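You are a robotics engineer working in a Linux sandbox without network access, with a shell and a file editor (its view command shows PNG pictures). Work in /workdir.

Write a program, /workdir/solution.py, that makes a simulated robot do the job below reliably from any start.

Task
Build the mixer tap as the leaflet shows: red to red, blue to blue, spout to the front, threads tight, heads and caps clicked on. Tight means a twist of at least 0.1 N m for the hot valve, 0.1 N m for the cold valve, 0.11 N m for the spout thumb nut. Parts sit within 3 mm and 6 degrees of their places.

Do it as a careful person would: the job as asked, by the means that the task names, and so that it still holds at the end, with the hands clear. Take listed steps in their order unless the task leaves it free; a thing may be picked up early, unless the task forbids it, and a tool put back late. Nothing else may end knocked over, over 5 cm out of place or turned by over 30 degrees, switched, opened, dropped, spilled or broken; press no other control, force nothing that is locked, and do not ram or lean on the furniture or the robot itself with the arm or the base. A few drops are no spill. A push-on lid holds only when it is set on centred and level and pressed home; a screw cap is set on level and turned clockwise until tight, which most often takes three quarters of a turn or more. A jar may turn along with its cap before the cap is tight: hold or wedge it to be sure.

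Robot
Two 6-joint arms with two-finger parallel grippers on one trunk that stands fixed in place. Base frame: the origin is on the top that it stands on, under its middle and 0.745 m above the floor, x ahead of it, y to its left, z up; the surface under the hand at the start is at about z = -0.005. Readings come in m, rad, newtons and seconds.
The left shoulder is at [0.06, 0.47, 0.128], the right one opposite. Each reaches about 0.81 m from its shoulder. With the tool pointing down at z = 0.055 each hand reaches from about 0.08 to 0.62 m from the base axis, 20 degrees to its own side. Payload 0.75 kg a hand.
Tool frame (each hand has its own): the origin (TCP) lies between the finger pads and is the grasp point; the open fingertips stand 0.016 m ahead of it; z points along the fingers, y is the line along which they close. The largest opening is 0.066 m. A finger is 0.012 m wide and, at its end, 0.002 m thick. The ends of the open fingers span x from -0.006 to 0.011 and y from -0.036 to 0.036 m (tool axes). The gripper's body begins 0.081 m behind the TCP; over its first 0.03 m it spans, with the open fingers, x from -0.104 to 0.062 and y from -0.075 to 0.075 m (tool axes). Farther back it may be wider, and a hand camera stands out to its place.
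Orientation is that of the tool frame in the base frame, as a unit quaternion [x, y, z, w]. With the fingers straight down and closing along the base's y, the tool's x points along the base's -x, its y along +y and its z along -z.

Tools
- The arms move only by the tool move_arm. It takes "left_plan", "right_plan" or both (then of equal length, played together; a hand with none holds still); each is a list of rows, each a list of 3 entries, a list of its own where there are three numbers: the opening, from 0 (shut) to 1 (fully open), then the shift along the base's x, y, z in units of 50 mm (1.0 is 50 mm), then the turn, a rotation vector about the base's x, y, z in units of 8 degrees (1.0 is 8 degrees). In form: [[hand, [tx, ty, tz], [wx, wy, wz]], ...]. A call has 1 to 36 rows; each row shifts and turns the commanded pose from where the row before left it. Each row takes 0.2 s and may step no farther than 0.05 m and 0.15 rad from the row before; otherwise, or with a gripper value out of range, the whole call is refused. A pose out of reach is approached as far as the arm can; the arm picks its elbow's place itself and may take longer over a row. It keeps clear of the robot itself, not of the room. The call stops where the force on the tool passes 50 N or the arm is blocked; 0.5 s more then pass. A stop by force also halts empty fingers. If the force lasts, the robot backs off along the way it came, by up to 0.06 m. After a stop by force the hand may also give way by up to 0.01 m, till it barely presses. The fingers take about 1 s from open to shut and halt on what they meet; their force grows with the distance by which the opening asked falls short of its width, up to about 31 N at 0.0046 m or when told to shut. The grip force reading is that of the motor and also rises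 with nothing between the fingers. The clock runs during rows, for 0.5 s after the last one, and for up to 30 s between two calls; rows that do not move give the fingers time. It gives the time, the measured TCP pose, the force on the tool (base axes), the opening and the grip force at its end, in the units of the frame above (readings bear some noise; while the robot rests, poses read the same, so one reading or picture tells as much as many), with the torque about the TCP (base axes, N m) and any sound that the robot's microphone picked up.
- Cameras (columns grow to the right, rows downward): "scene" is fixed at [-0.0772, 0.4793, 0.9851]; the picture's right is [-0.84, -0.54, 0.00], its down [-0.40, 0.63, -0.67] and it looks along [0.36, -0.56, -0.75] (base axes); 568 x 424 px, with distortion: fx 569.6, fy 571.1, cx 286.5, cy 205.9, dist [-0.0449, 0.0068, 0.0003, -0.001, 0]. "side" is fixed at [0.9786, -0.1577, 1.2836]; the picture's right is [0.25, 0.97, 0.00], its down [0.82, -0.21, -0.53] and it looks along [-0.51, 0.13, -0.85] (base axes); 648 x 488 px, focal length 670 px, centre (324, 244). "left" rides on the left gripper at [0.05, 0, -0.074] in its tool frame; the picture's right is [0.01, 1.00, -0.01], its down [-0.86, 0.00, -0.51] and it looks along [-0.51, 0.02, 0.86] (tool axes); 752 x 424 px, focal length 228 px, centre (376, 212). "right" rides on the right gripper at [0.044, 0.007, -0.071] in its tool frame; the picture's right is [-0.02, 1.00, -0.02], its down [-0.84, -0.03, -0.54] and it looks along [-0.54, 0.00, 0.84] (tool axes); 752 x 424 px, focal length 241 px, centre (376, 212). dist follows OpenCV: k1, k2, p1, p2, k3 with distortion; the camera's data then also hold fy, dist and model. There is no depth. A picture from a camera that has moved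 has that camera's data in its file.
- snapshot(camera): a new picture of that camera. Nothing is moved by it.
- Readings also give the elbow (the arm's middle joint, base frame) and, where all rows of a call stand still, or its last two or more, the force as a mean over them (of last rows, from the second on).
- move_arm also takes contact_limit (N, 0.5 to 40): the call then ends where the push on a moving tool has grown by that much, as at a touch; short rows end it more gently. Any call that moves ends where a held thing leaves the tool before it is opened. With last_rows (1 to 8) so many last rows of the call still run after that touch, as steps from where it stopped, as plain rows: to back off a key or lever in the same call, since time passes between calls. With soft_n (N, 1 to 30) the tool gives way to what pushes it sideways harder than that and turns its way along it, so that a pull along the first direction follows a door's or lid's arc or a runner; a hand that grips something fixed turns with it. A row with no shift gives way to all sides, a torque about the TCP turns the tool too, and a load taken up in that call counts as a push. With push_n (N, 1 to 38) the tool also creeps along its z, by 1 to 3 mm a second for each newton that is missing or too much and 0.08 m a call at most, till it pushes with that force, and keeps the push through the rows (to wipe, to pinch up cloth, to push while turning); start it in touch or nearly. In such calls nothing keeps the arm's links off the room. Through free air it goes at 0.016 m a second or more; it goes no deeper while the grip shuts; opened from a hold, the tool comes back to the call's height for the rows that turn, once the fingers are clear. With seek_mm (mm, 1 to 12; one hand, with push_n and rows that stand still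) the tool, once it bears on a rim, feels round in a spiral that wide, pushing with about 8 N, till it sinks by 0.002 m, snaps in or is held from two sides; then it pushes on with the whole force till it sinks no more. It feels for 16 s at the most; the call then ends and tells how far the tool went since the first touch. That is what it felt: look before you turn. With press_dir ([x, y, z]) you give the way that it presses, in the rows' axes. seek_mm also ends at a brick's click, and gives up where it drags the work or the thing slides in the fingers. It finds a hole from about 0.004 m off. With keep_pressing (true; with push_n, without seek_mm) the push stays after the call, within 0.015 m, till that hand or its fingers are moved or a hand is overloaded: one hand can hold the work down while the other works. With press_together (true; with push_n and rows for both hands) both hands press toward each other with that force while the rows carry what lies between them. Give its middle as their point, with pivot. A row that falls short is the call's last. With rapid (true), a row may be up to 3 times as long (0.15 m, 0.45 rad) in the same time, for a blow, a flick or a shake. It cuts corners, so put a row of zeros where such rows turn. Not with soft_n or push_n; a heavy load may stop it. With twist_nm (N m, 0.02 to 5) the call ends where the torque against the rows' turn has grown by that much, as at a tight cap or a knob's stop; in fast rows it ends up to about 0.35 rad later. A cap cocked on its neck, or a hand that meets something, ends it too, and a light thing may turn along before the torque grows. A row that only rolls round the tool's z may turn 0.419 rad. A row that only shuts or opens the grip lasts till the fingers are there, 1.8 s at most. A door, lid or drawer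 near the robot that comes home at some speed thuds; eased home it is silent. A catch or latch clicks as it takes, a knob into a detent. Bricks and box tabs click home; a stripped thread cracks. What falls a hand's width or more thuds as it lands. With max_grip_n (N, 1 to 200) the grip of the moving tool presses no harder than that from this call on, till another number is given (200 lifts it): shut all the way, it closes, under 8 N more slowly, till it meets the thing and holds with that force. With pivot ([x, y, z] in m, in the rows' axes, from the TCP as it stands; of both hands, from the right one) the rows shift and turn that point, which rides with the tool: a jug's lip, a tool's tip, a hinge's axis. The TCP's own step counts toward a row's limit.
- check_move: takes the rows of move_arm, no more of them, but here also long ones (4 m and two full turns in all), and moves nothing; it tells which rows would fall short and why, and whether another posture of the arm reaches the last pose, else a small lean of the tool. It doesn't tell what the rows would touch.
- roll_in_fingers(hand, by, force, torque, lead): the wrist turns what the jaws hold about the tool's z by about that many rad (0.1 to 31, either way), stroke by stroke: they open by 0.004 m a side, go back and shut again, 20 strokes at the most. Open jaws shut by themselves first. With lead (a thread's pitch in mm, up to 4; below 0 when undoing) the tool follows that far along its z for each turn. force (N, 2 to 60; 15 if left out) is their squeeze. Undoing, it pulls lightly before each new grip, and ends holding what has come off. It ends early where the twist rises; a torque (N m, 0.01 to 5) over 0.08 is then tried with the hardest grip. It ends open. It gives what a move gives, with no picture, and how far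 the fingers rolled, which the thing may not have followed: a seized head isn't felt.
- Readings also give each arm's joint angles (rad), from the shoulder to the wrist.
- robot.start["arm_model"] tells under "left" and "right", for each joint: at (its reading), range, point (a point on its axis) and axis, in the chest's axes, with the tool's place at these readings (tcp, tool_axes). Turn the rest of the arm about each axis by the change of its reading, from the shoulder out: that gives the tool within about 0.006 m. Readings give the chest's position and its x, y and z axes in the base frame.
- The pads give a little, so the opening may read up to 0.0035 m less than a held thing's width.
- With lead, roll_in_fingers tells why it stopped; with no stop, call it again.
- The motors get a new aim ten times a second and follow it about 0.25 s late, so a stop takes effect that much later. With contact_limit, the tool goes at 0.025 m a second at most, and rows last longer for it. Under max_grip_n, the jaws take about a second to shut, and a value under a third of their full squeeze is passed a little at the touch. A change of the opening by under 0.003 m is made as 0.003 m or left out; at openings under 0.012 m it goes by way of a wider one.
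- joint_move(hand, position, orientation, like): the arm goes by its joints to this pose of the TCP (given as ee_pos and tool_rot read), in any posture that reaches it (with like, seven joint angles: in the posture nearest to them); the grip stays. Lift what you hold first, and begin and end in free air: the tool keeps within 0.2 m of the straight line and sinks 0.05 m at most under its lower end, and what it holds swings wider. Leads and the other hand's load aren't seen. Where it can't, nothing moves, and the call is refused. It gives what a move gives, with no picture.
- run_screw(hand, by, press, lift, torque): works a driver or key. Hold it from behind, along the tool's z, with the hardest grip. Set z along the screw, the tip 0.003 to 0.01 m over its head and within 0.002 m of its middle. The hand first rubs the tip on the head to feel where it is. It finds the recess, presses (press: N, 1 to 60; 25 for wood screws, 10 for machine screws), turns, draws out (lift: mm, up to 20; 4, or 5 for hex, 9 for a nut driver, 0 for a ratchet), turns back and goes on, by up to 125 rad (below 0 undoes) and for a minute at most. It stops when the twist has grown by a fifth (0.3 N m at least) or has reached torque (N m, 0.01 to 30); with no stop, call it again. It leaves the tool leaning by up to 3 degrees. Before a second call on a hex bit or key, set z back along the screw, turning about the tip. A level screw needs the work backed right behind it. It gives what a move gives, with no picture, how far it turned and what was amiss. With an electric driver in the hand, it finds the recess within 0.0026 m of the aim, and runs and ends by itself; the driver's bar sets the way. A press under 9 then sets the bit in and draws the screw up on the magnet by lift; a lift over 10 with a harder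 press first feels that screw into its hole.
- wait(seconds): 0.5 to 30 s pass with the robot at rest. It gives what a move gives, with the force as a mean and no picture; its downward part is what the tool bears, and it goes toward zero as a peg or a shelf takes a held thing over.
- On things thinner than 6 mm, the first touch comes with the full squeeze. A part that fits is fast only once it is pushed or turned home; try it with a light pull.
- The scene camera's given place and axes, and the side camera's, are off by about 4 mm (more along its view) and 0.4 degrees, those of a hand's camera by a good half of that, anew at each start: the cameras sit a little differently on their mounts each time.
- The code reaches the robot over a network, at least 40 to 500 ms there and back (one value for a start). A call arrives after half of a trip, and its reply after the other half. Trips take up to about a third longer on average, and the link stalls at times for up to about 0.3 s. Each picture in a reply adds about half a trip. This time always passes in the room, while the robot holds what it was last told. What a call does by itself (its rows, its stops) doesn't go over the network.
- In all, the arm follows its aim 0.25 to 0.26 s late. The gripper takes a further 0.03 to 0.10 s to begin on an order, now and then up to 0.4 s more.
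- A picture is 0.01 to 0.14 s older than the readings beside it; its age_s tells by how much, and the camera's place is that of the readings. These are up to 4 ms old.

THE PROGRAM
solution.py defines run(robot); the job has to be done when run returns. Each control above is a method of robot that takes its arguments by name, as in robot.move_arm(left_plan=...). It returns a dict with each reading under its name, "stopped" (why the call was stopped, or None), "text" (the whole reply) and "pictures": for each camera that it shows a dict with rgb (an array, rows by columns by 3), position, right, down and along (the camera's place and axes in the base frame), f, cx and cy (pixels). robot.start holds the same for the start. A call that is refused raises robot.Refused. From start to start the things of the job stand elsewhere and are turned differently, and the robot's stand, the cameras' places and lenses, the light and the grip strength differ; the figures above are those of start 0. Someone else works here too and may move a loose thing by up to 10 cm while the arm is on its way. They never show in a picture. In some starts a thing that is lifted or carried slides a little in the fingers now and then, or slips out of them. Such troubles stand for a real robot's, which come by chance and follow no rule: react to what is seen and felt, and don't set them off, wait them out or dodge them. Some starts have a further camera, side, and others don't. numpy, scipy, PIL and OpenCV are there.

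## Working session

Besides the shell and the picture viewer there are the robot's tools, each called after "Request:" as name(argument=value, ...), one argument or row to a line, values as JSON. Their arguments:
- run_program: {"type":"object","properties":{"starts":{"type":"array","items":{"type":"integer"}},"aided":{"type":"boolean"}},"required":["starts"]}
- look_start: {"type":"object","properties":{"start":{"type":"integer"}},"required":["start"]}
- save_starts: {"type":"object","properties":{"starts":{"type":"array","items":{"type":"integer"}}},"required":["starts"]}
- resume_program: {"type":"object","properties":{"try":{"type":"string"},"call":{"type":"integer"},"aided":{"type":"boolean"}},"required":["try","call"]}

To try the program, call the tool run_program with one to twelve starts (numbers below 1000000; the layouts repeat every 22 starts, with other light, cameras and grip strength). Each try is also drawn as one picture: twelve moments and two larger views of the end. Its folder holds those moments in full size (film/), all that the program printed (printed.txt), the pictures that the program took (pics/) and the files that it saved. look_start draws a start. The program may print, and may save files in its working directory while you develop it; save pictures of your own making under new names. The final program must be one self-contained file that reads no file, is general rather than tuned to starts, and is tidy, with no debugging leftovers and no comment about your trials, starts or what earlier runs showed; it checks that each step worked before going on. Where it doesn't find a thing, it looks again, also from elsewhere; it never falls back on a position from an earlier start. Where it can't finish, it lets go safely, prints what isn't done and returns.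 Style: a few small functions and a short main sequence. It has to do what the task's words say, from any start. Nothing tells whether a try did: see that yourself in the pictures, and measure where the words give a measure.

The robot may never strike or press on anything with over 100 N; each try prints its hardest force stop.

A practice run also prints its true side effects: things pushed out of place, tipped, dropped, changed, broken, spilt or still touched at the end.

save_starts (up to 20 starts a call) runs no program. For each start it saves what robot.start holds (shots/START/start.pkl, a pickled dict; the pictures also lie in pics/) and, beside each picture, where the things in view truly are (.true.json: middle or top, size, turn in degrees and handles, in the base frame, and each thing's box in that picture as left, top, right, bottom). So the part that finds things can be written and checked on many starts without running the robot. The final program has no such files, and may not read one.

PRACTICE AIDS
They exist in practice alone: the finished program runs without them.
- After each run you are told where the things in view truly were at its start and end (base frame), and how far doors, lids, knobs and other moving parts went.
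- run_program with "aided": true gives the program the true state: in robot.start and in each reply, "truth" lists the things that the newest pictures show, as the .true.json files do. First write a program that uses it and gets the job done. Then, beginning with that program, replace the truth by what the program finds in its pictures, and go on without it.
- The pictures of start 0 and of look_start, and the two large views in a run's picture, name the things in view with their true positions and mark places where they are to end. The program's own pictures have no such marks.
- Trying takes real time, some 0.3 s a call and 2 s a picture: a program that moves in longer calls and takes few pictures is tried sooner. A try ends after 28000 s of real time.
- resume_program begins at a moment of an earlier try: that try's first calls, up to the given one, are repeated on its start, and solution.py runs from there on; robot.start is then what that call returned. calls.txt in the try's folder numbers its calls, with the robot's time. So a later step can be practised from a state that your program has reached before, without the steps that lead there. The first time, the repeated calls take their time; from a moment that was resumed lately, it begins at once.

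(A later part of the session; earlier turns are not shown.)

```bash
cd /workdir && cat src/40_arm.py src/50_bench.py
```

```text
# ---------------------------------------------------------------- arms

TIPS = 16.4                 # the tool's frame here lies at the fingertips, this far ahead of the TCP
UPPER, CRANK, FORE, HAND = np.hypot(60, 300), np.arctan2(60, 300), 300, 200 + TIPS
LOWEST = np.array([-3.0, -1.75, 0.42, -2.9, -1.75, -2.85])
HIGHEST = np.array([3.0, 1.17, 3.0, 2.9, 2.12, 2.85])
PARKED = np.array([0, -0.33, 1.6, 0, 1.87, 0])
DOWN = spin(Y, np.pi)
WIDE = 66
BLADE = np.array([(-3.3, -0.8, 1), (8.7, -0.8, 1), (8.7, 3, 1), (-23, 4.5, -55), (20, 4.5, -55), (20, 27, -55)])
KNUCKLE = np.array([(23, 8, -55), (23, 70, -52), (-25, 5, -70), (19, 70, -76), (-25, 70, -76)])
BODY = np.array([*product(range(-45, 41, 17), (-75, -60, -45, 45, 60, 75), (-97, -115, -135)),
                 *product(np.linspace(-104, 62, 11), range(-30, 31, 15), (-97, -135)),
                 *product((40, 62), (-20, 0, 20), (-85,)), *product((-25, 25), (-25, 25), range(-160, -260, -25))])


def forearm(side, q):
    return pose((60, 470 * side, 128), Z * q[0]) @ spin(Y, q[1]) @ pose((60, 0, 300), Y * q[2]) @ pose(Z * FORE)


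def fingertips(side, q):
    return forearm(side, q) @ spin(Z, q[3]) @ spin(Y, q[4]) @ pose(Z * HAND, Z * q[5])


def joints(side, T, like):
    """The joint angles for the fingertips' pose T in the base frame, with the wrist's posture nearest to `like`."""
    x, y, z = apply(T, -Z * HAND) - (60, 470 * side, 128)
    bend = np.arccos(np.clip((x * x + y * y + z * z - UPPER ** 2 - FORE ** 2) / (2 * UPPER * FORE), -1, 1))
    shoulder = np.arctan2(np.hypot(x, y), z) - np.arctan2(FORE * np.sin(bend), UPPER + FORE * np.cos(bend))
    q = [np.arctan2(y, x), shoulder - CRANK, bend + CRANK]
    R = inv(forearm(side, q)) @ T
    roll = like[3] + wrap(np.arctan2(R[1, 2], R[0, 2]) - like[3], np.pi)
    R = spin(Z, -roll) @ R
    return np.array([*q, roll, np.arctan2(R[0, 2], R[2, 2]), like[5] + wrap(np.arctan2(R[1, 0], R[1, 1]) - like[5])])


def gripper(opening):
    """Points on the outside of the fingers and the gripper's body."""
    finger = np.array([(x, opening / 2 + y, -z) for z in (0, 6, 13, 22, 33, 45, 58, 72)
                       for x in np.linspace(-2.3 - 0.3 * z, 7.7 + 0.2 * z, 3) for y in (1 + 0.2 * z, 2.4 + 0.45 * z)])
    return np.vstack([finger, finger * (1, -1, 1), BODY])


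def on_board(state, T):
    """A pose in the base frame, given in the board's; the state begins with the board's place, heading and size."""
    T = inv(pose(state[:3], Z * state[3])) @ T
    T[:3, 3] /= state[4]
    return T


class Arm:
    """One arm. Its joints read off by errors that the bench learns, and trail their aim by sag and friction."""
    OFFSET = np.array([0.02, 0.012, 0.015, 0.04, 0.04, 0.05])
    DRIFT = np.array([0.0015, 0.003, 0.004, 0.003, 0.003, 0.003])
    MOUNT = np.array([1.5, 1.5, 3, 0.004, 0.004, 0.004])
    SAG = np.array([0, 0.017, 0.008, 0, 0.001, 0])
    FRICTION = np.array([0.0045, 0.009, 0.007, 0.0025, 0.0025, 0.005])

    def __init__(self, bench, name, side):
        self.bench, self.name, self.side = bench, name, side
        self.offset, self.drift, self.shift = np.arange(18).reshape(3, 6) + (5 if side > 0 else 23)
        self.signs = np.array([-side, 1, 1, -side, 1, -side])
        self.sag, self.failures = self.SAG, []
        self.read(bench.robot.start)
        self.aim, self.seen, self.jaws, self.load, self.mount = self.q, self.q, WIDE, None, None

    def read(self, reply):
        """Takes the joints from a reply; the TCP's place is read more finely than they are."""
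        q = np.delete(reply[self.name + "_joint angles"], 2) * self.signs
        miss = apply(inv(fingertips(self.side, q)), np.array(reply[self.name + "_ee_pos"]) * 1000) + Z * TIPS
        self.q = q + np.linalg.pinv(slopes(lambda v: fingertips(self.side, v) @ pose(-Z * TIPS), q)[:3]) @ miss
        self.opening, self.reply = reply[self.name + "_opening"] * 1000, reply
        self.force, self.torque = np.array(reply[self.name + "_wrist_force"]), np.array(reply[self.name + "_ft_torque"])

    def call(self, control, **arguments):
        self.read(self.bench.call(control, **arguments))

    def frame(self, state, q):
        return fingertips(self.side, q + state[self.offset] + state[self.drift])

    def tool(self, q=None):
        return on_board(self.bench.state, self.frame(self.bench.state, self.q if q is None else q))

    def lens(self, state):
        return self.mount @ pose(*state[self.shift].reshape(2, 3))

    def solve(self, T, like=np.zeros(6)):
        state = self.bench.state
        T = pose(state[:3], Z * state[3]) @ pose(T[:3, 3] * (state[4] - 1)) @ T
        return joints(self.side, T, like) - state[self.offset] - state[self.drift]

    def reach(self, T, like):
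        """Like `solve`, but the tool leans outward where the arm is too short for it."""
        q = self.solve(T, like)
        for angle in np.arange(1, 60) * DEG:
            if q[2] > LOWEST[2]:
                break
            across = spin(Z, q[0] - self.bench.state[3])[:3, 1]
            q = self.solve(pose(T[:3, 3], -across * angle) @ pose(-T[:3, 3]) @ T, like)
        return np.clip(q, LOWEST - 0.1, HIGHEST + 0.05)

    def play(self, aims, **options):
        rows, last = [], fingertips(self.side, self.aim) @ pose(-Z * TIPS)
        for aim in aims:
            T = fingertips(self.side, aim) @ pose(-Z * TIPS)
            shift, turn = (T - last)[:3, 3] / 50, twist(T @ inv(last))[3:] / (8 * DEG)
            count = int(max(norm(shift), norm(turn))) + 1
            rows += [[float(self.jaws / WIDE), *np.round([shift / count, turn / count], 6).tolist()]] * count
            last = T
        for first in range(0, len(rows), 36):
            self.call("move_arm", **{self.name + "_plan": rows[first:first + 36]}, **options)
            if self.reply["stopped"]:
                self.aim = self.q - self.sag
                if "left the tool" not in self.reply["stopped"]:
                    raise Trouble(self.reply["stopped"])
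                return self.jump(aims[-1])  # soft parts cause this stop too
        self.aim = aims[-1]

    def jump(self, aim):
        """Goes to an aim by the joints, which also makes it known again after a stop."""
        T = fingertips(self.side, aim) @ pose(-Z * TIPS)
        try:
            self.call("joint_move", hand=self.name, position=(T[:3, 3] / 1000).tolist(),
                      orientation=Rotation.from_matrix(T[:3, :3]).as_quat().tolist(),
                      like=np.insert(aim * self.signs, 2, 0).tolist())
        except self.bench.robot.Refused:
            self.play(np.linspace(self.aim, aim, 16))
        self.aim = aim

    def note_sag(self, change, limit=0.018):
        self.sag = self.SAG + (self.sag + change - self.SAG).clip(-limit, limit)

    def follow(self, path, free=True):
        """Leads the joints along a path, making up for their sag and friction."""
        aims, way = [], np.zeros(6)
        for last, q in zip([self.q, *path], path):
            way = (way + (q - last) / 0.002).clip(-1, 1)
            aims.append(q - self.sag + way * self.FRICTION)
        self.play([*aims, aims[-1]])
        if free and np.abs(self.q - path[-1]).max() < 0.04:
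            self.note_sag(0.6 * (self.q - path[-1]))

    def glide(self, T, step=20, free=True):
        """Moves the tool straight to T and slows down at the end."""
        start, path = self.tool(), [self.q]
        change = twist(inv(start) @ T)
        count = int(max(norm(change[:3]) / step, norm(change[3:]) / 0.1)) + 1
        for share in (*np.arange(1, count) / count, 1 - 0.3 / count, 1):
            path.append(self.reach(start @ pose(*change.reshape(2, 3) * share), path[-1]))
        self.follow(path[1:], free)

    def nudge(self, shift, **options):
        """Shifts the aim without turning it, which the joints follow most smoothly."""
        shift, T = apply(spin(Z, self.bench.state[3]), shift), fingertips(self.side, self.aim)
        self.play([joints(self.side, pose(shift * share) @ T, self.aim) for share in (0.55, 0.85, 1)], **options)

    def inch(self, shift, free=True):
        """Moves the tool by a small shift; the aim goes farther, to take up the slack of friction."""
        J, before, order = np.kron(np.eye(2), self.tool()[:3, :3]) @ slopes(self.tool, self.q), self.q, shift
        slack = 0.75 * self.FRICTION
        for _ in range(12):
            strain = (self.aim + self.sag - self.q).clip(-slack, slack) + np.linalg.pinv(J)[:, :3] @ order
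            order = order + 0.6 * (shift - J[:3] @ (strain - strain.clip(-slack, slack)))
        self.nudge(order)
        strain = self.aim + self.sag - self.q
        moved = self.q - before - (self.q - before).clip(-0.001, 0.001)
        self.note_sag(free * ((strain + 3 * moved).clip(-self.FRICTION, self.FRICTION) - strain))

    def creep(self, goal, within, up=Z):
        """Goes down to a point in short steps and corrects sideways as it goes."""
        held_up = 0
        for _ in range(16):
            height = (self.tool()[:3, 3] - goal) @ up
            miss = goal + up * height - self.tool()[:3, 3]
            if held_up > 6 or height < 0.5 and norm(miss) < within:
                break
            drop = np.clip(height - 2 * max(norm(miss) - within, 0), 0, 3)
            self.inch((0.65 * miss).clip(-2.5, 2.5) - up * drop)
            held_up = max(0, held_up + (self.tool()[:3, 3] - goal) @ up - height + drop)

    def sink(self, goal):
        """Goes down to a point, or until something holds the tool up; it yields sideways."""
        held_up = 0
        while held_up < 6 and self.tool()[2, 3] > goal[2] + 0.8:
            miss = goal - self.tool()[:3, 3]
            self.inch(np.r_[0.5 * (miss - miss.clip(-0.7, 0.7))[:2], max(miss[2], -4)], free=False)
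            held_up = max(0, held_up + self.tool()[2, 3] - goal[2] - max(0, -miss[2] - 4))
        if held_up > 2:
            self.nudge(Z * held_up)

    def feel_round(self, T):
        """Circles ever wider round the pose T with a light push down, till the tool drops into a hole."""
        lowest = self.tool()[2, 3]
        for step in range(32):
            angles = (step + np.array([1, 2, 3]) / 3) * np.pi / 4
            self.follow([self.reach(pose(spin(Z, a)[:3, 0] * a / 5 - Z * 4.5) @ T, self.q) for a in angles], free=False)
            if self.tool()[2, 3] < lowest - 2:
                return True
        return False

    def clearance(self, tools, bodies):
        points = gripper(self.opening) / self.bench.state[4]
        if self.load:
            points = np.vstack([points, apply(self.load.in_hand, skin(self.load.shape))])
        return distance(apply(np.array(tools), points), bodies).min()

    def travel(self, q):
        """Goes to these joint angles over whatever stands in the way, and no higher than it must."""
        ends, bodies, ways = [(self.tool(), self.q), (self.tool(q), q)], self.bench.obstacles(self.load), []
        for height in range(int(min(260, *(T[2, 3] for T, _ in ends))), 280, 20):
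            up, over = (self.reach(pose(Z * max(height - T[2, 3], 0)) @ T, like) for T, like in ends)
            tools = [self.tool(v) for v in np.linspace(up, over, int(np.abs(over - up).max() / 0.04) + 2)]
            ways.append((min(self.clearance(tools, bodies), 20) - 0.01 * height, up, over))
        _, up, over = max(ways, key=by_score)
        if self.tool(up)[2, 3] > self.tool()[2, 3] + 1:
            self.glide(self.tool(up))
        self.note_sag(0, 0.006)
        for between in np.linspace(self.q, over, int(np.abs(over - self.q).max() / 1.3) + 2)[1:]:
            self.jump(between - self.sag)
        self.glide(ends[1][0])

    def grip(self, opening, **options):
        """Moves the fingers, after taking the strain out of the joints."""
        self.play([self.q - self.sag])
        self.jaws = opening
        self.play([self.aim] * 2, **options)

    def holds(self, part):
        return abs(self.opening / self.bench.state[4] - part.width) < 1.4 + 0.12 * part.width

    def look(self):
        """Takes a picture with the hand's camera and learns from it where the hand truly is."""
        picture = self.bench.call("snapshot", camera=self.name)["pictures"][self.name]
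        view = View(picture, None)
        if self.mount is None:
            self.mount = inv(fingertips(self.side, self.q)) @ camera_pose(picture)
            self.bench.learn(View(picture, None), self.lens, [(finger_shape(WIDE + 0.2), pose())], [])
        miss = twist(inv(fingertips(self.side, self.q) @ self.mount) @ camera_pose(picture)) * (1, 1, 1, 500, 500, 500)
        J = slopes(lambda q: fingertips(self.side, q) @ self.mount, self.q).T * (1, 1, 1, 500, 500, 500)
        self.q = self.q + np.linalg.solve(J @ J.T + 2500 * np.eye(6), J @ miss)
        for hull, side in product((BLADE, KNUCKLE), (1, -1)):
            view.cover(apply(inv(self.lens(self.bench.state)), (hull + Y * self.opening / 2) * (1, side, 1)))
        self.bench.fade(self.drift, self.DRIFT, 0.95 * np.exp(-norm(self.q - self.seen)))
        self.seen = self.q
        view.located = self.bench.learn(view, lambda state: on_board(state, self.frame(state, self.q) @ self.lens(state)),
                                        FIXED, self.bench.loose())
        return view


# ---------------------------------------------------------------- the bench

LOOKOUTS = [(-20, 120, -75), (-130, 200, -10), (-80, 300, -55), (60, 300, -120), (120, 200, -165)]  # x, y, degrees


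def find_board(picture):
    """The board's place, heading and size, from the wood's colour in a fixed camera's picture; and how well it fits."""
    view = View(picture, camera_pose(picture))
    ground = np.moveaxis(np.mgrid[-100:720:4, -600:600:4, 7:8], 0, -1)[:, :, 0]
    warmth = view.sample(view.log @ WARM, ground)
    warmth = (warmth - np.median(warmth)).clip(0, 0.4).astype(np.float32) * view.sample(view.clear, ground)
    patch = np.moveaxis(np.mgrid[-220:221:4, -360:361:4, :1], 0, -1)[:, :, 0]
    found = []
    for turn, size in product(np.arange(-20, 21) * DEG, np.arange(0.9, 1.11, 0.02)):
        outline = floor(apply(spin(Z, -turn), patch) / (size + 0.005)).astype(np.float32)
        _, score, _, (column, row) = cv2.minMaxLoc(cv2.matchTemplate(warmth, outline, cv2.TM_CCOEFF_NORMED))
        found.append((score, [*ground[row, column] - patch[0, 0], turn, size]))
    return max(found)


class Bench:
    """What is known of the board's pose, the arms' errors and the parts."""

    def __init__(self, robot, parts):
        self.robot, self.parts, self.sounds = robot, parts, ""
        self.arms = [Arm(self, "left", 1), Arm(self, "right", -1)]
        self.state = np.r_[0, 0, 0, 0, 1, np.zeros(36)]
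        self.spread = np.diag(np.r_[10, 12, 5, DEG, 0.015, np.tile(np.r_[Arm.OFFSET, Arm.DRIFT, Arm.MOUNT], 2)] ** 2)

    def call(self, control, **arguments):
        reply = getattr(self.robot, control)(**arguments)
        self.sounds += reply["text"].partition("heard:")[2].partition("\n")[0]
        return reply

    def loose(self, but=None):
        return [(part.shape, part.pose) for part in self.parts if part.pose is not None and part is not but]

    def obstacles(self, but=None):
        robot = [(MAST, pose()), (PEDESTAL, pose((60, 470, 0))), (PEDESTAL, pose((60, -470, 0)))]
        pegs = [(PEG, pose(part.peg[:3, 3] * (1, 1, 0))) for part in self.parts if part.peg is not None]
        return [*FIXED, (ROOM, pose()), *pegs, *[(shape, on_board(self.state, T)) for shape, T in robot], *self.loose(but)]

    def arms_out(self):
        return [arm for arm in self.arms if np.abs(arm.q - PARKED).max() > 0.15]

    def make_way(self, but=None):
        for arm in self.arms_out():
            if arm is not but:
                arm.travel(PARKED)

    def survey(self, stray):
        """Pictures of the whole bench, from places that differ each time by about `stray`."""
        for arm in self.arms:
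            self.make_way(arm)
            arm.jaws = WIDE
            for x, y, turn in RANDOM.normal(LOOKOUTS, stray):
                arm.travel(arm.reach(pose((x, y * arm.side, 200), Z * turn * DEG * arm.side) @ DOWN, PARKED))
                view = arm.look()
                if view.located:
                    yield view

    def fade(self, entries, size, kept):
        """Lets some entries of the state wander, as they do with an arm's posture."""
        self.state[entries] *= kept
        self.spread[entries] *= kept
        self.spread[:, entries] *= kept
        self.spread[entries, entries] += (1 - kept ** 2) * size ** 2

    def learn(self, view, camera, bodies, others):
        """Corrects the state so that the bodies, seen from camera(state), lie where the view shows them."""
        def trial(shove):
            P = self.spread + np.diag(np.r_[shove, shove, 0, shove / 300, np.zeros(37)] ** 2)
            found, information, quality = view.track(bodies, others, view.T, H @ P @ H.T)
            return quality - 0.027 * shove ** 0.5, found, information, P

        view.T, H, expected = camera(self.state), -slopes(camera, self.state), self.state
        quality, found, information, P = max(map(trial, (0.1, 5)), key=by_score)  # the board can slide
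        if quality < 0.45:
            quality, found, information, P = trial(20)
        if quality > 0.45:
            for _ in range(2):
                surprise = twist(inv(view.T) @ found @ inv(view.T) @ camera(self.state)) + H @ (self.state - expected)
                self.state = expected + P @ H.T @ np.linalg.solve(H @ P @ H.T, surprise)
            self.spread = kalman(self.state, P, H, surprise, information)[1]
            view.T = camera(self.state)
        return quality > 0.45
```

```bash
cd /workdir && cat src/60_parts.py src/80_main.py
```

```text
# ---------------------------------------------------------------- finding the parts

def all_ways(count, *turns):
    return [spin(Z, 2 * np.pi * way / count) @ turn for way in range(count) for turn in turns]


UPRIGHT = [pose()]
LEANING = all_ways(18, pose((-7.5, 0, 2), -Y * 33 * DEG))
LYING = all_ways(24, *(spin(Y, tilt * DEG) for tilt in (62, 88, 103)))
SPRAWLED = all_ways(36, spin(X, 90 * DEG), spin(Y, -13 * DEG), spin(X, -90 * DEG))
TIPPED = [T for tilt in np.arange(20, 181, 20) * DEG for T in all_ways(int(16 * np.sin(tilt)) + 1, spin(Y, tilt))]


@dataclass(eq=False)
class Part:
    name: str
    shape: Shape
    seat: np.ndarray            # its pose in the finished tap
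    proud: float                # how far above that it is let go
    rise: float                 # how far above that it meets what guides it
    hold: float                 # the height on its axis at which it is gripped
    depth: float                # how far the fingertips reach beyond that
    width: float
    fasten: callable = None
    colour: tuple = None
    aside: float = 0            # how far off its axis it is gripped
    peg: np.ndarray = None      # its pose on the board's peg for it
    rests: list = field(default_factory=lambda: UPRIGHT)    # how it mostly lies
    falls: list = field(default_factory=lambda: TIPPED)     # how else it may
    pose: np.ndarray = None
    in_hand: np.ndarray = None
    wobble: float = 0           # by how many degrees in_hand may be off
    misses: list = field(default_factory=list)  # where it was looked for in vain

    def __post_init__(self):
        self.handle = np.array([self.aside, 0, self.hold])
        self.gape = self.width + (9 if self.aside else 12)
        self.stops = self.rests[1::9] or UPRIGHT + LYING[1::9]  # how it can be put down

    def lies_at(self, T, height):
        """Whether it lies on the axis of the pose T, within that height of it."""
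        if self.pose is None or T is None:
            return False
        miss = inv(T) @ self.pose
        return bool(norm(miss[:2, 3]) < 5 and abs(miss[2, 3]) < height and lean(miss) < 12 * DEG)


def kit():
    """The parts in the leaflet's order."""
    def stack(name, colour, y):
        return [Part(name + " seal", SEAL, pose((0, y, 94.3)), 4.5, 0, 2, 4.5, 4.7, centre, aside=16.6,
                     peg=pose((-100, y / 0.9, 8)), falls=LEANING[::2]),
                Part(name + " valve", valve_shape(colour), pose((0, y, 83.4)), 5, 9, 25.5, 6, 28.5, tighten, colour, rests=LYING),
                Part(name + " shroud", SHROUD, pose((0, y, 99.4)), 0, 26, 12, 7, 42),
                Part(name + " head", head_shape(colour), pose((0, y, 121.7)), 5.3, 17, 15, 8, 46, press, colour),
                Part(name + " cap", cap_shape(colour), pose((0, y, 148.7)), 1.3, 4, 11, 4, 20.5, press, colour)]

    return [*(part for pair in zip(stack("hot", RED, 90), stack("cold", BLUE, -90)) for part in pair),
            Part("bearing", BEARING, pose(Z * 89.6), 3, 42, 2.5, 4, 38, peg=pose((-50, -262, 8)), falls=LEANING[::2]),
            Part("spout", SPOUT, pose(Z * 94.6), 0, 40, 26, 9, 36, swivel,
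                 peg=pose((100, 64, 0.6), Z * 90 * DEG) @ spin(Y, -2 * DEG), rests=SPRAWLED, falls=[]),
            Part("thumb nut", NUT, pose(Z * 134.6), 7.5, 5, 8.5, 5.5, 32.5, tighten)]


def spots(bench, views):
    """Places with edges all ways round that no known thing accounts for, the clearest first."""
    ground = np.moveaxis(np.mgrid[-330.0:330:3, -480:480:3, :1], 0, -1).reshape(-1, 3)
    ground[:, 2] = floor(ground) + 12
    known, tensor, weights = bench.obstacles(), 0, 1e-6
    for view in views:
        shown = view.sample(cv2.erode(view.clear, np.ones((5, 5))), ground) > 0
        shown[shown] = ~hidden(ground[shown], view.T[:3, 3], known)
        weight = (shown * (200 / norm(ground - view.T[:3, 3], axis=1)) ** 4).reshape(220, -1)
        top = view.sample(cv2.GaussianBlur(view.log, (0, 0), 1), ground).reshape(220, -1, 3)
        dx, dy = np.gradient(top, axis=(0, 1))
        products = np.dstack([(a * b).sum(2) for a, b in ((dx, dx), (dx, dy), (dy, dy))])
        tensor += products / (products[..., ::2].sum(2, keepdims=True) + 0.015) * weight[..., None]
        weights += weight
    xx, xy, yy = cv2.split(cv2.GaussianBlur(tensor / (weights + 0.03)[..., None], (0, 0), 5))
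    roundness = (xx + yy - np.hypot(xx - yy, 2 * xy)) / 2
    peaks = (roundness == cv2.dilate(roundness, np.ones((9, 9)))) & (roundness > 0.04)
    peaks = np.flatnonzero(peaks.ravel() & (distance(ground, known) > 1))
    return ground[peaks[np.argsort(-roundness.flat[peaks])[:16]]]


def nearest_views(views, place, known):
    """The views that show the ground round this place, the best first."""
    def worth(view):
        points = place + RING[::6] * 18
        shown = view.sample(view.clear, points) & ~hidden(points, view.T[:3, 3], known)
        return (shown.mean() - 0.5) / norm(view.T[:3, 3] - place) ** 2

    return sorted((view for view in views if worth(view) > 0), key=worth, reverse=True)


def refine(shape, T, spread, views, known):
    """The pose near T that fits all the views."""
    for view in views[::-1]:
        found, information, quality = view.track([(shape, T)], known, T, spread)
        if quality > 0.3:
            T, spread = found, inv(inv(spread) + information) + doubt(T, (0.5, 0.5, 0.5), [wobble(T) / 2] * 3)
    return T


def recognise(part, place, families, views, known):
    """The best fit from each family of like poses round a place: how well the views bear it out, and the pose."""
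    def likeness(poses, blur, others):
        T = poses[len(poses) // 2]
        scores = [view.scores(view.edges([(part.shape, T)], others, T), poses, blur) for view in views[:2]]
        return np.mean(scores + [view.overlaps(part.shape, part.colour, mask, poses) for view, mask in zip(views, masks)], 0)

    views = nearest_views(views, place, known)[:3]
    masks = [view.paint(part.colour, place, known) for view in views[:2] if part.colour]
    if not views or masks and np.sum(masks) < 20:
        return []
    guesses = sorted((max(zip(likeness(poses, 2, []), poses), key=by_score) for poses in families), key=by_score)
    found = [refine(part.shape, T, doubt(T, (2, 2, 2), [4 * wobble(T)] * 3), views, known) for _, T in guesses[-8:]]
    trust = 0.75 ** sum(norm((miss - place)[:2]) < 25 for miss in part.misses)
    return [(trust * likeness(T[None], 1, known)[0], T) for T in found]


def has_room(shape, T, known):
    points = apply(T, skin(shape))
    return distance(points, known).min() > -4 and distance((points + points.mean(0)) / 2, known).min() > 0


def identify(bench, part, places, views, turns):
    """How well the part fits at best, resting at any of the places with any of the turns; and that pose."""
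    known, fits = bench.obstacles(), [(0, None)]
    grid = poses_of(np.mgrid[-24:25:2.5, -24:25:2.5, :1, :1, :1, :1].reshape(6, -1).T)
    centred = pose(-Z * skin(part.shape).mean(0))
    for place in places[distance(places, known) > 1]:
        families = (resting(part.shape, grid @ pose(place) @ turn @ centred) for turn in turns)
        fits += [fit for fit in recognise(part, place, families, views, known) if has_room(part.shape, fit[1], known)]
    return max(fits, key=by_score)


def take_stock(bench):
    """Looks over the whole bench and finds the parts that lie about."""
    pictures = bench.robot.start["pictures"]
    bench.state[:5] = max(find_board(pictures[name]) for name in ("scene", "side") if name in pictures)[1]
    views = list(bench.survey(0))
    for part in bench.parts:
        part.pose = part.peg
    for part in sorted(bench.parts, key=lambda part: (not part.colour, len(part.rests), -part.width)):
        if part.pose is None:
            part.pose = identify(bench, part, spots(bench, views), views, part.rests)[1]
    hot, cold = (part for part in bench.parts if part.shape is SHROUD)
    if hot.pose is not None and cold.pose is not None and hot.pose[1, 3] < cold.pose[1, 3]:
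        hot.pose, cold.pose = cold.pose, hot.pose


def search(bench, part):
    """Looks all over the bench for a part that is not where it was thought to be."""
    views = list(bench.survey(12))
    places = spots(bench, views)
    score, tipped = identify(bench, part, places, views, part.falls)
    fits = [identify(bench, part, places, views, part.rests), (0.8 * score, tipped)]
    for T, turns in ((part.peg, UPRIGHT + LEANING * bool(part.aside)), (pose(Z * part.proud) @ part.seat, UPRIGHT)):
        if T is not None:
            fits += recognise(part, apply(T, Z * (part.hold + 9)), (T @ turns)[:, None], views, bench.obstacles())
    score, T = max(fits, key=by_score)
    if score < 0.15:
        raise Trouble("it is nowhere to be seen")
    part.pose = T


# ---------------------------------------------------------------- the job

def recover(bench, part):
    """Frees the hands after a failed step, and looks what has become of the part; if still held, it is put down."""
    for arm in bench.arms_out():
        arm.failures.append(arm.q)
        arm.note_sag(0, 0.006)
        arm.jump(arm.q - arm.sag)
        if arm.load and arm.holds(part):
            stops = [resting(part.shape, pose(spot) @ turn) for spot in free_places(bench, part) for turn in UPRIGHT + LYING[1::9]]
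            place(arm, part, min(stops, key=lambda T: stance(arm, part, T, part.in_hand, 10)[0] + 10 * lean(T)), 0)
        else:
            arm.load = None
            withdraw(arm)
            if part.pose is not None:
                arm.grip(WIDE)
                sight(arm, part, (3, 3, 3), 5)


def install(bench, part):
    """Fits one part, and begins anew from wherever it is when a step fails."""
    for arm in bench.arms:
        arm.failures = []
    for attempt in range(10):
        try:
            if attempt:
                recover(bench, part)
            for _ in range(5):
                if part.lies_at(pose(Z * part.proud) @ part.seat, max(6, part.rise - 4)):
                    if part.fasten:
                        part.fasten(bench, part)
                    part.pose = part.seat
                    return True
                move(bench, part)
        except Trouble as trouble:
            print(f"{part.name}: {trouble}")
    return False


def run(robot):
    bench = Bench(robot, kit())
    take_stock(bench)
    left = [*bench.parts, bench.parts[-2]]  # the nut may drag the spout along
    while left and install(bench, left[0]):
        left.pop(0)
    bench.make_way()
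    print("Not done: " + ", ".join(part.name for part in bench.parts if part in left) if left else "The tap is built.")
```

```bash
cd /workdir && cat src/70_work.py
```

```text
# ---------------------------------------------------------------- choosing arm and grasp

def awkwardness(arm, T, rise, opening, bodies):
    """How badly the tool's pose T suits the arm, which comes down to it by `rise`; and the joint angles for it."""
    if T[2, 2] > 0.25:
        return np.inf, PARKED
    costs = []
    for roll in (-1.5, 1.5):
        q = arm.solve(T, PARKED + np.eye(6)[3] * roll)
        both = np.array([q, arm.solve(pose(Z * rise) @ T, q)])
        beyond = np.maximum(LOWEST + (0, 0, 0.1, 0, 0, 0) - both, both - HIGHEST).clip(0).sum()
        straight = 30 * (0.5 - np.abs(both[:, 4])).clip(0).max() + 10 * max(1 - q[2], 0) ** 2
        costs.append((150 * beyond + straight + 0.15 * (q[3] ** 2 + q[5] ** 2), q))
    cost, q = min(costs, key=by_score)
    if cost > 60:
        return 10 * cost, q
    points = gripper(opening) / arm.bench.state[4]
    gaps, back = distance(apply(T, points) + np.outer((0, 19, 38), Z)[:, None], bodies).min(0), -points[:, 2]
    cost += sum(4 * np.exp(-(norm(q - failure) / 0.5) ** 2) for failure in arm.failures)
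    cost += 0.3 * np.exp(-gaps / (1.5 + 0.03 * back)).clip(0, 100).sum() + (0.06 * back - gaps).clip(0).max()
    return cost + (lean(T @ arm.mount @ DOWN) / (55 * DEG)) ** 2, q


def stance(arm, part, T, in_hand, rise):
    """The best of the tool's poses round the axis of the part at T: its cost and joint angles."""
    bodies, options = arm.bench.obstacles(part), []
    for turn in [0] if part.shape.tubes or part.aside and lean(T) > 10 * DEG else range(0, 360, 15):
        tool = T @ spin(Z, turn * DEG) @ inv(in_hand)
        if part.aside or abs(tool[2, 1]) < 0.75:
            cost, q = awkwardness(arm, tool, rise, part.gape, bodies)
            options.append((cost + 30 * tool[2, 1] ** 2 * (not part.aside), q))
    return min(options, key=by_score, default=(np.inf, PARKED))


def grasps(part):
    """Poses of the part in the fingers that are worth trying."""
    if part.aside:
        upright = spin(Y, -0.65 * min(lean(part.pose), 33 * DEG))  # so that the inner finger clears the peg
        return [pose((2.5, 0, -part.depth), Z * turn * DEG) @ DOWN @ upright @ pose(-part.handle) for turn in (-90, 90)]
    poses = [pose((2.5, 0, -part.depth), Y * tilt * DEG) @ DOWN @ pose(-part.handle, Z * turn * DEG)
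             for tilt in range(-170, 181, 10) if abs(abs(tilt) - lean(part.pose) / DEG) < 55
             for turn in range(0, 360 if part.shape.tubes else 1, 15)]
    return [T for T in poses if distance(gripper(part.width + 16), [(Shape(tubes=part.shape.tubes), T)]).min() > 8]


def plan(bench, part, goal, rise):
    """The least awkward way to pick a part up and put it at the goal: cost, arm, grasp and the joint angles to pick with."""
    T, options = part.pose, [(np.inf, None, None, None)]
    if not part.shape.tubes:
        T = T @ spin(Z, np.arctan2(T[2, 1], T[2, 0])) if lean(T) > 10 * DEG else pose(T[:3, 3])
    for arm, in_hand in product(bench.arms, grasps(part)):
        cost, q = stance(arm, part, T, in_hand, 30)
        cost += 6 * abs(lean(DOWN @ in_hand) - lean(T)) / part.depth ** 0.5
        if cost < min(options, key=by_score)[0]:
            options.append((cost + stance(arm, part, goal, in_hand, rise + 10)[0], arm, in_hand, q))
    return min(options, key=by_score)


def free_places(bench, part):
    """A few clear places to put a part down: between the arms, and to either side."""
    ground = np.mgrid[-330.0:130:10, -400:401:10, :1].reshape(3, -1).T
    ground[:, 2] = floor(ground)
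    level = np.ptp(floor(ground[:, None] + RING[::9] * 35), axis=1) == 0
    room = distance(ground[:, None] + RING[::9] * 30 + Z * 30, bench.obstacles(part)).min(1)
    ground = ground[level & (room > 29)]
    return [ground[norm(ground - on_board(bench.state, pose(wish))[:3, 3], axis=1).argmin()]
            for wish in ((130, 0, 0), (350, 250, 0), (350, -250, 0))]


def route(bench, part):
    """Where to take a part next: to its seat or, if no one grasp serves for that, to a place to grip it anew."""
    seat = pose(Z * part.proud) @ part.seat
    options = [(*plan(bench, part, seat, part.rise), seat, part.rise)]
    if options[0][0] > 20:
        for place, turn in product(free_places(bench, part), UPRIGHT + LYING[1::9] * bool(lean(part.pose) > 120 * DEG)):
            stop = resting(part.shape, pose(place) @ turn @ pose(-Z * part.hold))
            cost, *how = plan(bench, part, stop, 0)
            if cost + 10 < min(options, key=by_score)[0]:
                options.append((cost + 10 + plan(bench, replace(part, pose=stop), seat, part.rise)[0], *how, stop, 0))
    cost, *how = min(options, key=by_score)
    if cost > 150:
        part.pose = None
        raise Trouble("no hand can get at it")
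    return how


# ---------------------------------------------------------------- handling the parts

def facing(T, like):
    """The pose T of a round part, spun about its axis to be most like another."""
    return T @ spin(Z, heading(inv(T) @ like))


def wobble(T):
    """By how many degrees a part's pose may be off: one that stands upright is surely level."""
    return 0.3 if lean(T) < 6 * DEG else 2.5


def sight(arm, part, shifts, turn):
    """Looks at a part that the hand does not hold, and corrects its pose."""
    view, T, others = arm.look(), part.pose, arm.bench.obstacles(part)
    fits = [view.track([(part.shape, T)], others, T, doubt(T, shifts, [turn] * 3)) for _ in range(2 + int(turn))]
    part.pose, _, quality = max(fits, key=itemgetter(2))
    if quality < max(0.42 - 0.07 * len(part.misses), 0.25):
        part.pose, part.misses = None, [*part.misses, apply(T, skin(part.shape).mean(0))]
        raise Trouble("it is not where it should be")


def approach(arm, part, in_hand, q, opening):
    """Brings the open fingers round a part."""
    def grasp():
        return (part.pose if part.shape.tubes else facing(part.pose, planned @ in_hand)) @ inv(in_hand)

    planned, turn = arm.tool(q), wobble(part.pose)
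    up = (Z - planned[:3, 1] * planned[2, 1]) / norm(planned[:2, 1])
    arm.bench.make_way(arm)
    arm.jaws = WIDE
    arm.travel(arm.reach(pose(Z * 20) @ planned @ pose(-Z * 35), q))
    sight(arm, part, (4, 4, 1), turn)
    arm.jaws = opening
    arm.glide(pose(up * 22) @ grasp())
    sight(arm, part, (1.5, 1.5, 0.7), turn / 2)
    arm.glide(pose(up * 8) @ grasp())
    if norm((arm.tool() - grasp())[:3, 3]) > 17:
        raise Trouble("something is in the hand's way")
    arm.creep(grasp()[:3, 3], 1, up)


def tip_up(bench, part):
    """Tips a seal up till it leans on its peg, which frees its wall; gripped across, it would squash once off the peg."""
    def option(arm, T):
        (before, q), (after, _) = (awkwardness(arm, T @ step @ inv(across), 30, 52, bodies) for step in (pose(), way[-1]))
        return before + after + min(stance(arm, part, T @ way[-1], wall, 30)[0] for wall in grasps(part)), arm, q

    across, bodies = pose((2.5, 0, -3)) @ DOWN, bench.obstacles(part)
    way = [pose((-slide, 0, lift), -Y * angle * DEG) for angle, slide, lift in
           ((8, -0.3, 2.5), (16, 0.5, 5), (22, 2.3, 6), (25, 6.2, 5.5), (32, 8.5, 2.8), (32, 4.5, 1.8))]
    _, arm, q = min((option(arm, part.peg @ spin(Z, turn * DEG)) for arm in bench.arms for turn in range(0, 360, 15)), key=by_score)
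    approach(arm, part, across, q, 52)
    arm.grip(0, max_grip_n=200)
    tool, start = arm.tool(), facing(part.peg, arm.tool() @ across)
    for step in way:
        arm.glide(start @ step @ inv(start) @ tool, free=False)
    part.pose = arm.tool() @ inv(tool) @ start
    withdraw(arm)
    sight(arm, part, (3, 3, 1.5), 7)


def pick(arm, part, in_hand):
    arm.grip(0, max_grip_n=200)
    if not arm.holds(part):
        raise Trouble("the fingers missed it")
    start = arm.tool()
    part.in_hand = inv(start) @ (part.pose if part.shape.tubes else facing(part.pose, start @ in_hand))
    part.in_hand[1, 3] += apply(in_hand - part.in_hand, part.handle)[1]
    on_peg, part.wobble = part.lies_at(part.peg, 4), wobble(part.pose)
    arm.load, arm.bench.sounds, part.pose, part.misses = part, "", None, []
    for _ in range(4 * on_peg):
        arm.inch(np.r_[0.6 * (start - arm.tool())[:2, 3], 3])
    arm.glide(pose(Z * 45) @ start, 6)


def inspect(arm, part, shift=1, slides=(0, 3)):
    """Looks how the part sits in the fingers, where it may have slid."""
    def trial(slide):
        turns = part.wobble * shift + (part.wobble + 1) * slide * np.array([bool(part.aside), 1, 0])
        spread = doubt(part.in_hand, (shift + slide, 0.4, shift + slide), turns)
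        found, _, quality = view.track([(part.shape, T)], [], T @ pose(part.handle), spread)
        return quality - 0.03 * slide, inv(arm.tool()) @ found @ pose(-part.handle)

    if not arm.holds(part):
        raise Trouble("it left the fingers")
    view = arm.look()
    T = arm.tool() @ part.in_hand
    part.in_hand = max((0.3, part.in_hand), *map(trial, slides), key=by_score)[1]


def place(arm, part, goal, rise):
    """Carries the held part to the goal, the last `rise` of the way down by feel."""
    def over(height):
        return pose(Z * height) @ (goal if part.shape.tubes else facing(goal, planned @ part.in_hand)) @ inv(part.in_hand)

    def down_to(height):
        return goal[:3, 3] + Z * height - arm.tool()[:3, :3] @ part.in_hand[:3, 3]

    inspect(arm, part)
    q = stance(arm, part, goal, part.in_hand, rise + 10)[1]
    planned = arm.tool(q)
    arm.travel(arm.reach(over(rise + 35), q))
    enough = np.clip(rise - 5, 2.5, 9.5) if rise else 8
    for _ in range(3):
        inspect(arm, part)
        arm.glide(over(rise + 14))
        arm.creep(down_to(rise + 6), 1.5)
        inspect(arm, part, 0.5, [0])
        arm.creep(down_to(rise + 1), 0.5)
        arm.sink(down_to(0))
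        while rise and arm.tool()[2, 3] > down_to(enough)[2] and arm.feel_round(arm.tool()):
            arm.sink(np.r_[arm.tool()[:2, 3], down_to(0)[2]])
        if arm.tool()[2, 3] < down_to(enough)[2]:
            part.pose, arm.load = arm.tool() @ part.in_hand, None
            withdraw(arm)
            return sight(arm, part, (2, 2, 3), 3)
        arm.glide(over(rise + 20), free=False)
    raise Trouble("it does not go in")


def withdraw(arm):
    arm.grip(min(WIDE, arm.opening + 16))
    arm.glide(pose(Z * 20) @ arm.tool() @ pose(-Z * 20), free=False)


def move(bench, part):
    """Brings a part one step nearer to its seat."""
    if part.pose is None:
        search(bench, part)
    elif part.aside and part.lies_at(part.peg, 4):
        tip_up(bench, part)
    else:
        arm, in_hand, q, goal, rise = route(bench, part)
        approach(arm, part, in_hand, q, part.gape)
        pick(arm, part, in_hand)
        place(arm, part, goal, rise)


# ---------------------------------------------------------------- fastening

def hover(bench, part, height, roll, opening):
    """Brings the fingertips of the nearer arm down to a height on the axis of a part's seat."""
    T = pose(part.seat[:3, 3] + Z * height) @ DOWN
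    arm = max(bench.arms, key=lambda arm: arm.solve(T, PARKED)[2])
    T = T @ spin(Z, roll - arm.solve(T, PARKED)[5])
    bench.make_way(arm)
    arm.jaws = opening
    arm.travel(arm.reach(pose(Z * (part.proud + 25)) @ T, PARKED))
    arm.look()
    descend(arm, T)
    return arm, T


def descend(arm, T):
    arm.glide(pose(Z * 7) @ T)
    if not arm.look().located:
        raise Trouble("the tap is not where it was")
    arm.creep(T[:3, 3], 1)


def bear_on(bench, part, opening, force):
    """Presses on a part till it snaps or the force is reached, and feels whether it is down on its seat."""
    top = skin(part.shape)[:, 2].max()
    arm, T = hover(bench, part, top + part.proud + 2, 0, opening)
    heard = bench.sounds.count("snap")
    for _ in range(30):
        arm.nudge(-Z * 3)
        if bench.sounds.count("snap") > heard or arm.force[2] > force or norm(arm.force) > 45:
            break
    height = arm.tool()[2, 3] - top - part.seat[2, 3]
    arm.glide(pose(Z * 25) @ T, free=False)
    return height


def press(bench, part):
    height = bear_on(bench, part, max(part.width - 24, 6), 44)
    if "snap" not in bench.sounds.rpartition("pop")[2] or abs(height) > 3:
        raise Trouble("it did not click home")


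def centre(bench, part):
    """Brings a seal over its collar by closing the fingers on the equally wide port below it, and presses it down."""
    for roll in (-0.8, 0.8):
        arm, _ = hover(bench, part, -2.5, roll, 54)
        arm.grip(0, max_grip_n=8)
        withdraw(arm)
    if abs(bear_on(bench, part, 30.5 * bench.state[4], 22)) > 2.5:
        raise Trouble("it is not down on the port")


def tighten(bench, part):
    """Screws a part in stroke by stroke, till two strokes running end well above the twist that counts as tight."""
    def turn(angle):
        arm.play([arm.aim + np.eye(6)[5] * angle * share / 3 for share in (1, 2, 3)])
        torques.append(arm.torque[2])
        return arm.torque[2] - np.median(torques)

    arm, T = hover(bench, part, part.hold + 6, -2.5, part.width + 18)
    torques, tight = [], 0
    for _ in range(6):
        turn(0.06)  # with open fingers, this reads the wrist's own friction
    for stroke in range(18):
        descend(arm, T @ pose(Z * min(5 + stroke / 2, 8.5), Z * 0.36))
        start = arm.q
        arm.grip(0, max_grip_n=200)
        if not arm.holds(part):
            raise Trouble("it is not on its thread")
        tight = tight + 1 if any(turn(0.12 if tight else 0.28) > 0.18 for _ in range(15)) else 0
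        arm.grip(part.width + 18)
        arm.follow(np.linspace(arm.q, arm.reach(pose(Z * 9) @ arm.tool(start), start), 17)[1:])
        if tight == 2:
            withdraw(arm)
            if bear_on(bench, part, 0, 18) > 2.8:
                raise Trouble("it jams above its seat")
            return
    raise Trouble("it does not get tight")


def bearing_of(arm, part):
    """Looks which way the seated spout points."""
    def likeness(angle):
        T = part.seat @ spin(Z, angle)
        edges = view.edges([(Shape(tubes=part.shape.tubes), T)], others, T)
        return view.scores(edges, T[None], 1)[0] * len(edges) ** 0.5

    view, others = arm.look(), arm.bench.obstacles(part)
    angle = max(np.arange(-72, 72, 0.5) * DEG, key=likeness)
    if likeness(angle) < 4:
        raise Trouble("its tube is not to be seen")
    return angle


def swivel(bench, part):
    """Leads the spout to the front by its tube."""
    def option(arm, T, angle):
        (before, q), (after, _) = (awkwardness(arm, spin(Z, way) @ T, 40, 34, bench.obstacles(part)) for way in (angle, 0))
        return before + after, arm, q, T

    def over_tube(shares, angle):
        forks = [part.seat @ pose(BEND[1] + share * (BEND[2] - BEND[1]) - Z * 7, Z * turn) @ DOWN
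                 for share in shares for turn in (0, np.pi)]
        _, arm, q, T = min((option(arm, T, angle) for arm in bench.arms for T in forks), key=by_score)
        bench.make_way(arm)
        arm.jaws = WIDE
        arm.travel(arm.reach(pose(Z * 45, Z * angle) @ T, q))
        return arm, T

    for _ in range(4):
        angle = bearing_of(over_tube([0.2], 0)[0], part)
        if abs(angle) < 2.7 * DEG:
            return
        part.pose = part.seat @ spin(Z, angle)
        arm, T = over_tube([0.2, 0.55, 0.9], angle)
        arm.jaws = 34
        descend(arm, spin(Z, angle) @ T)
        arm.grip(19)
        for way in np.linspace(angle, 0, int(abs(angle) / 0.15) + 3)[1:]:
            arm.glide(spin(Z, way) @ T, free=False)
        arm.creep(T[:3, 3] + Y * np.sign(angle), 0.7)
        part.pose = part.seat
        withdraw(arm)
    raise Trouble("it does not point to the front")
```

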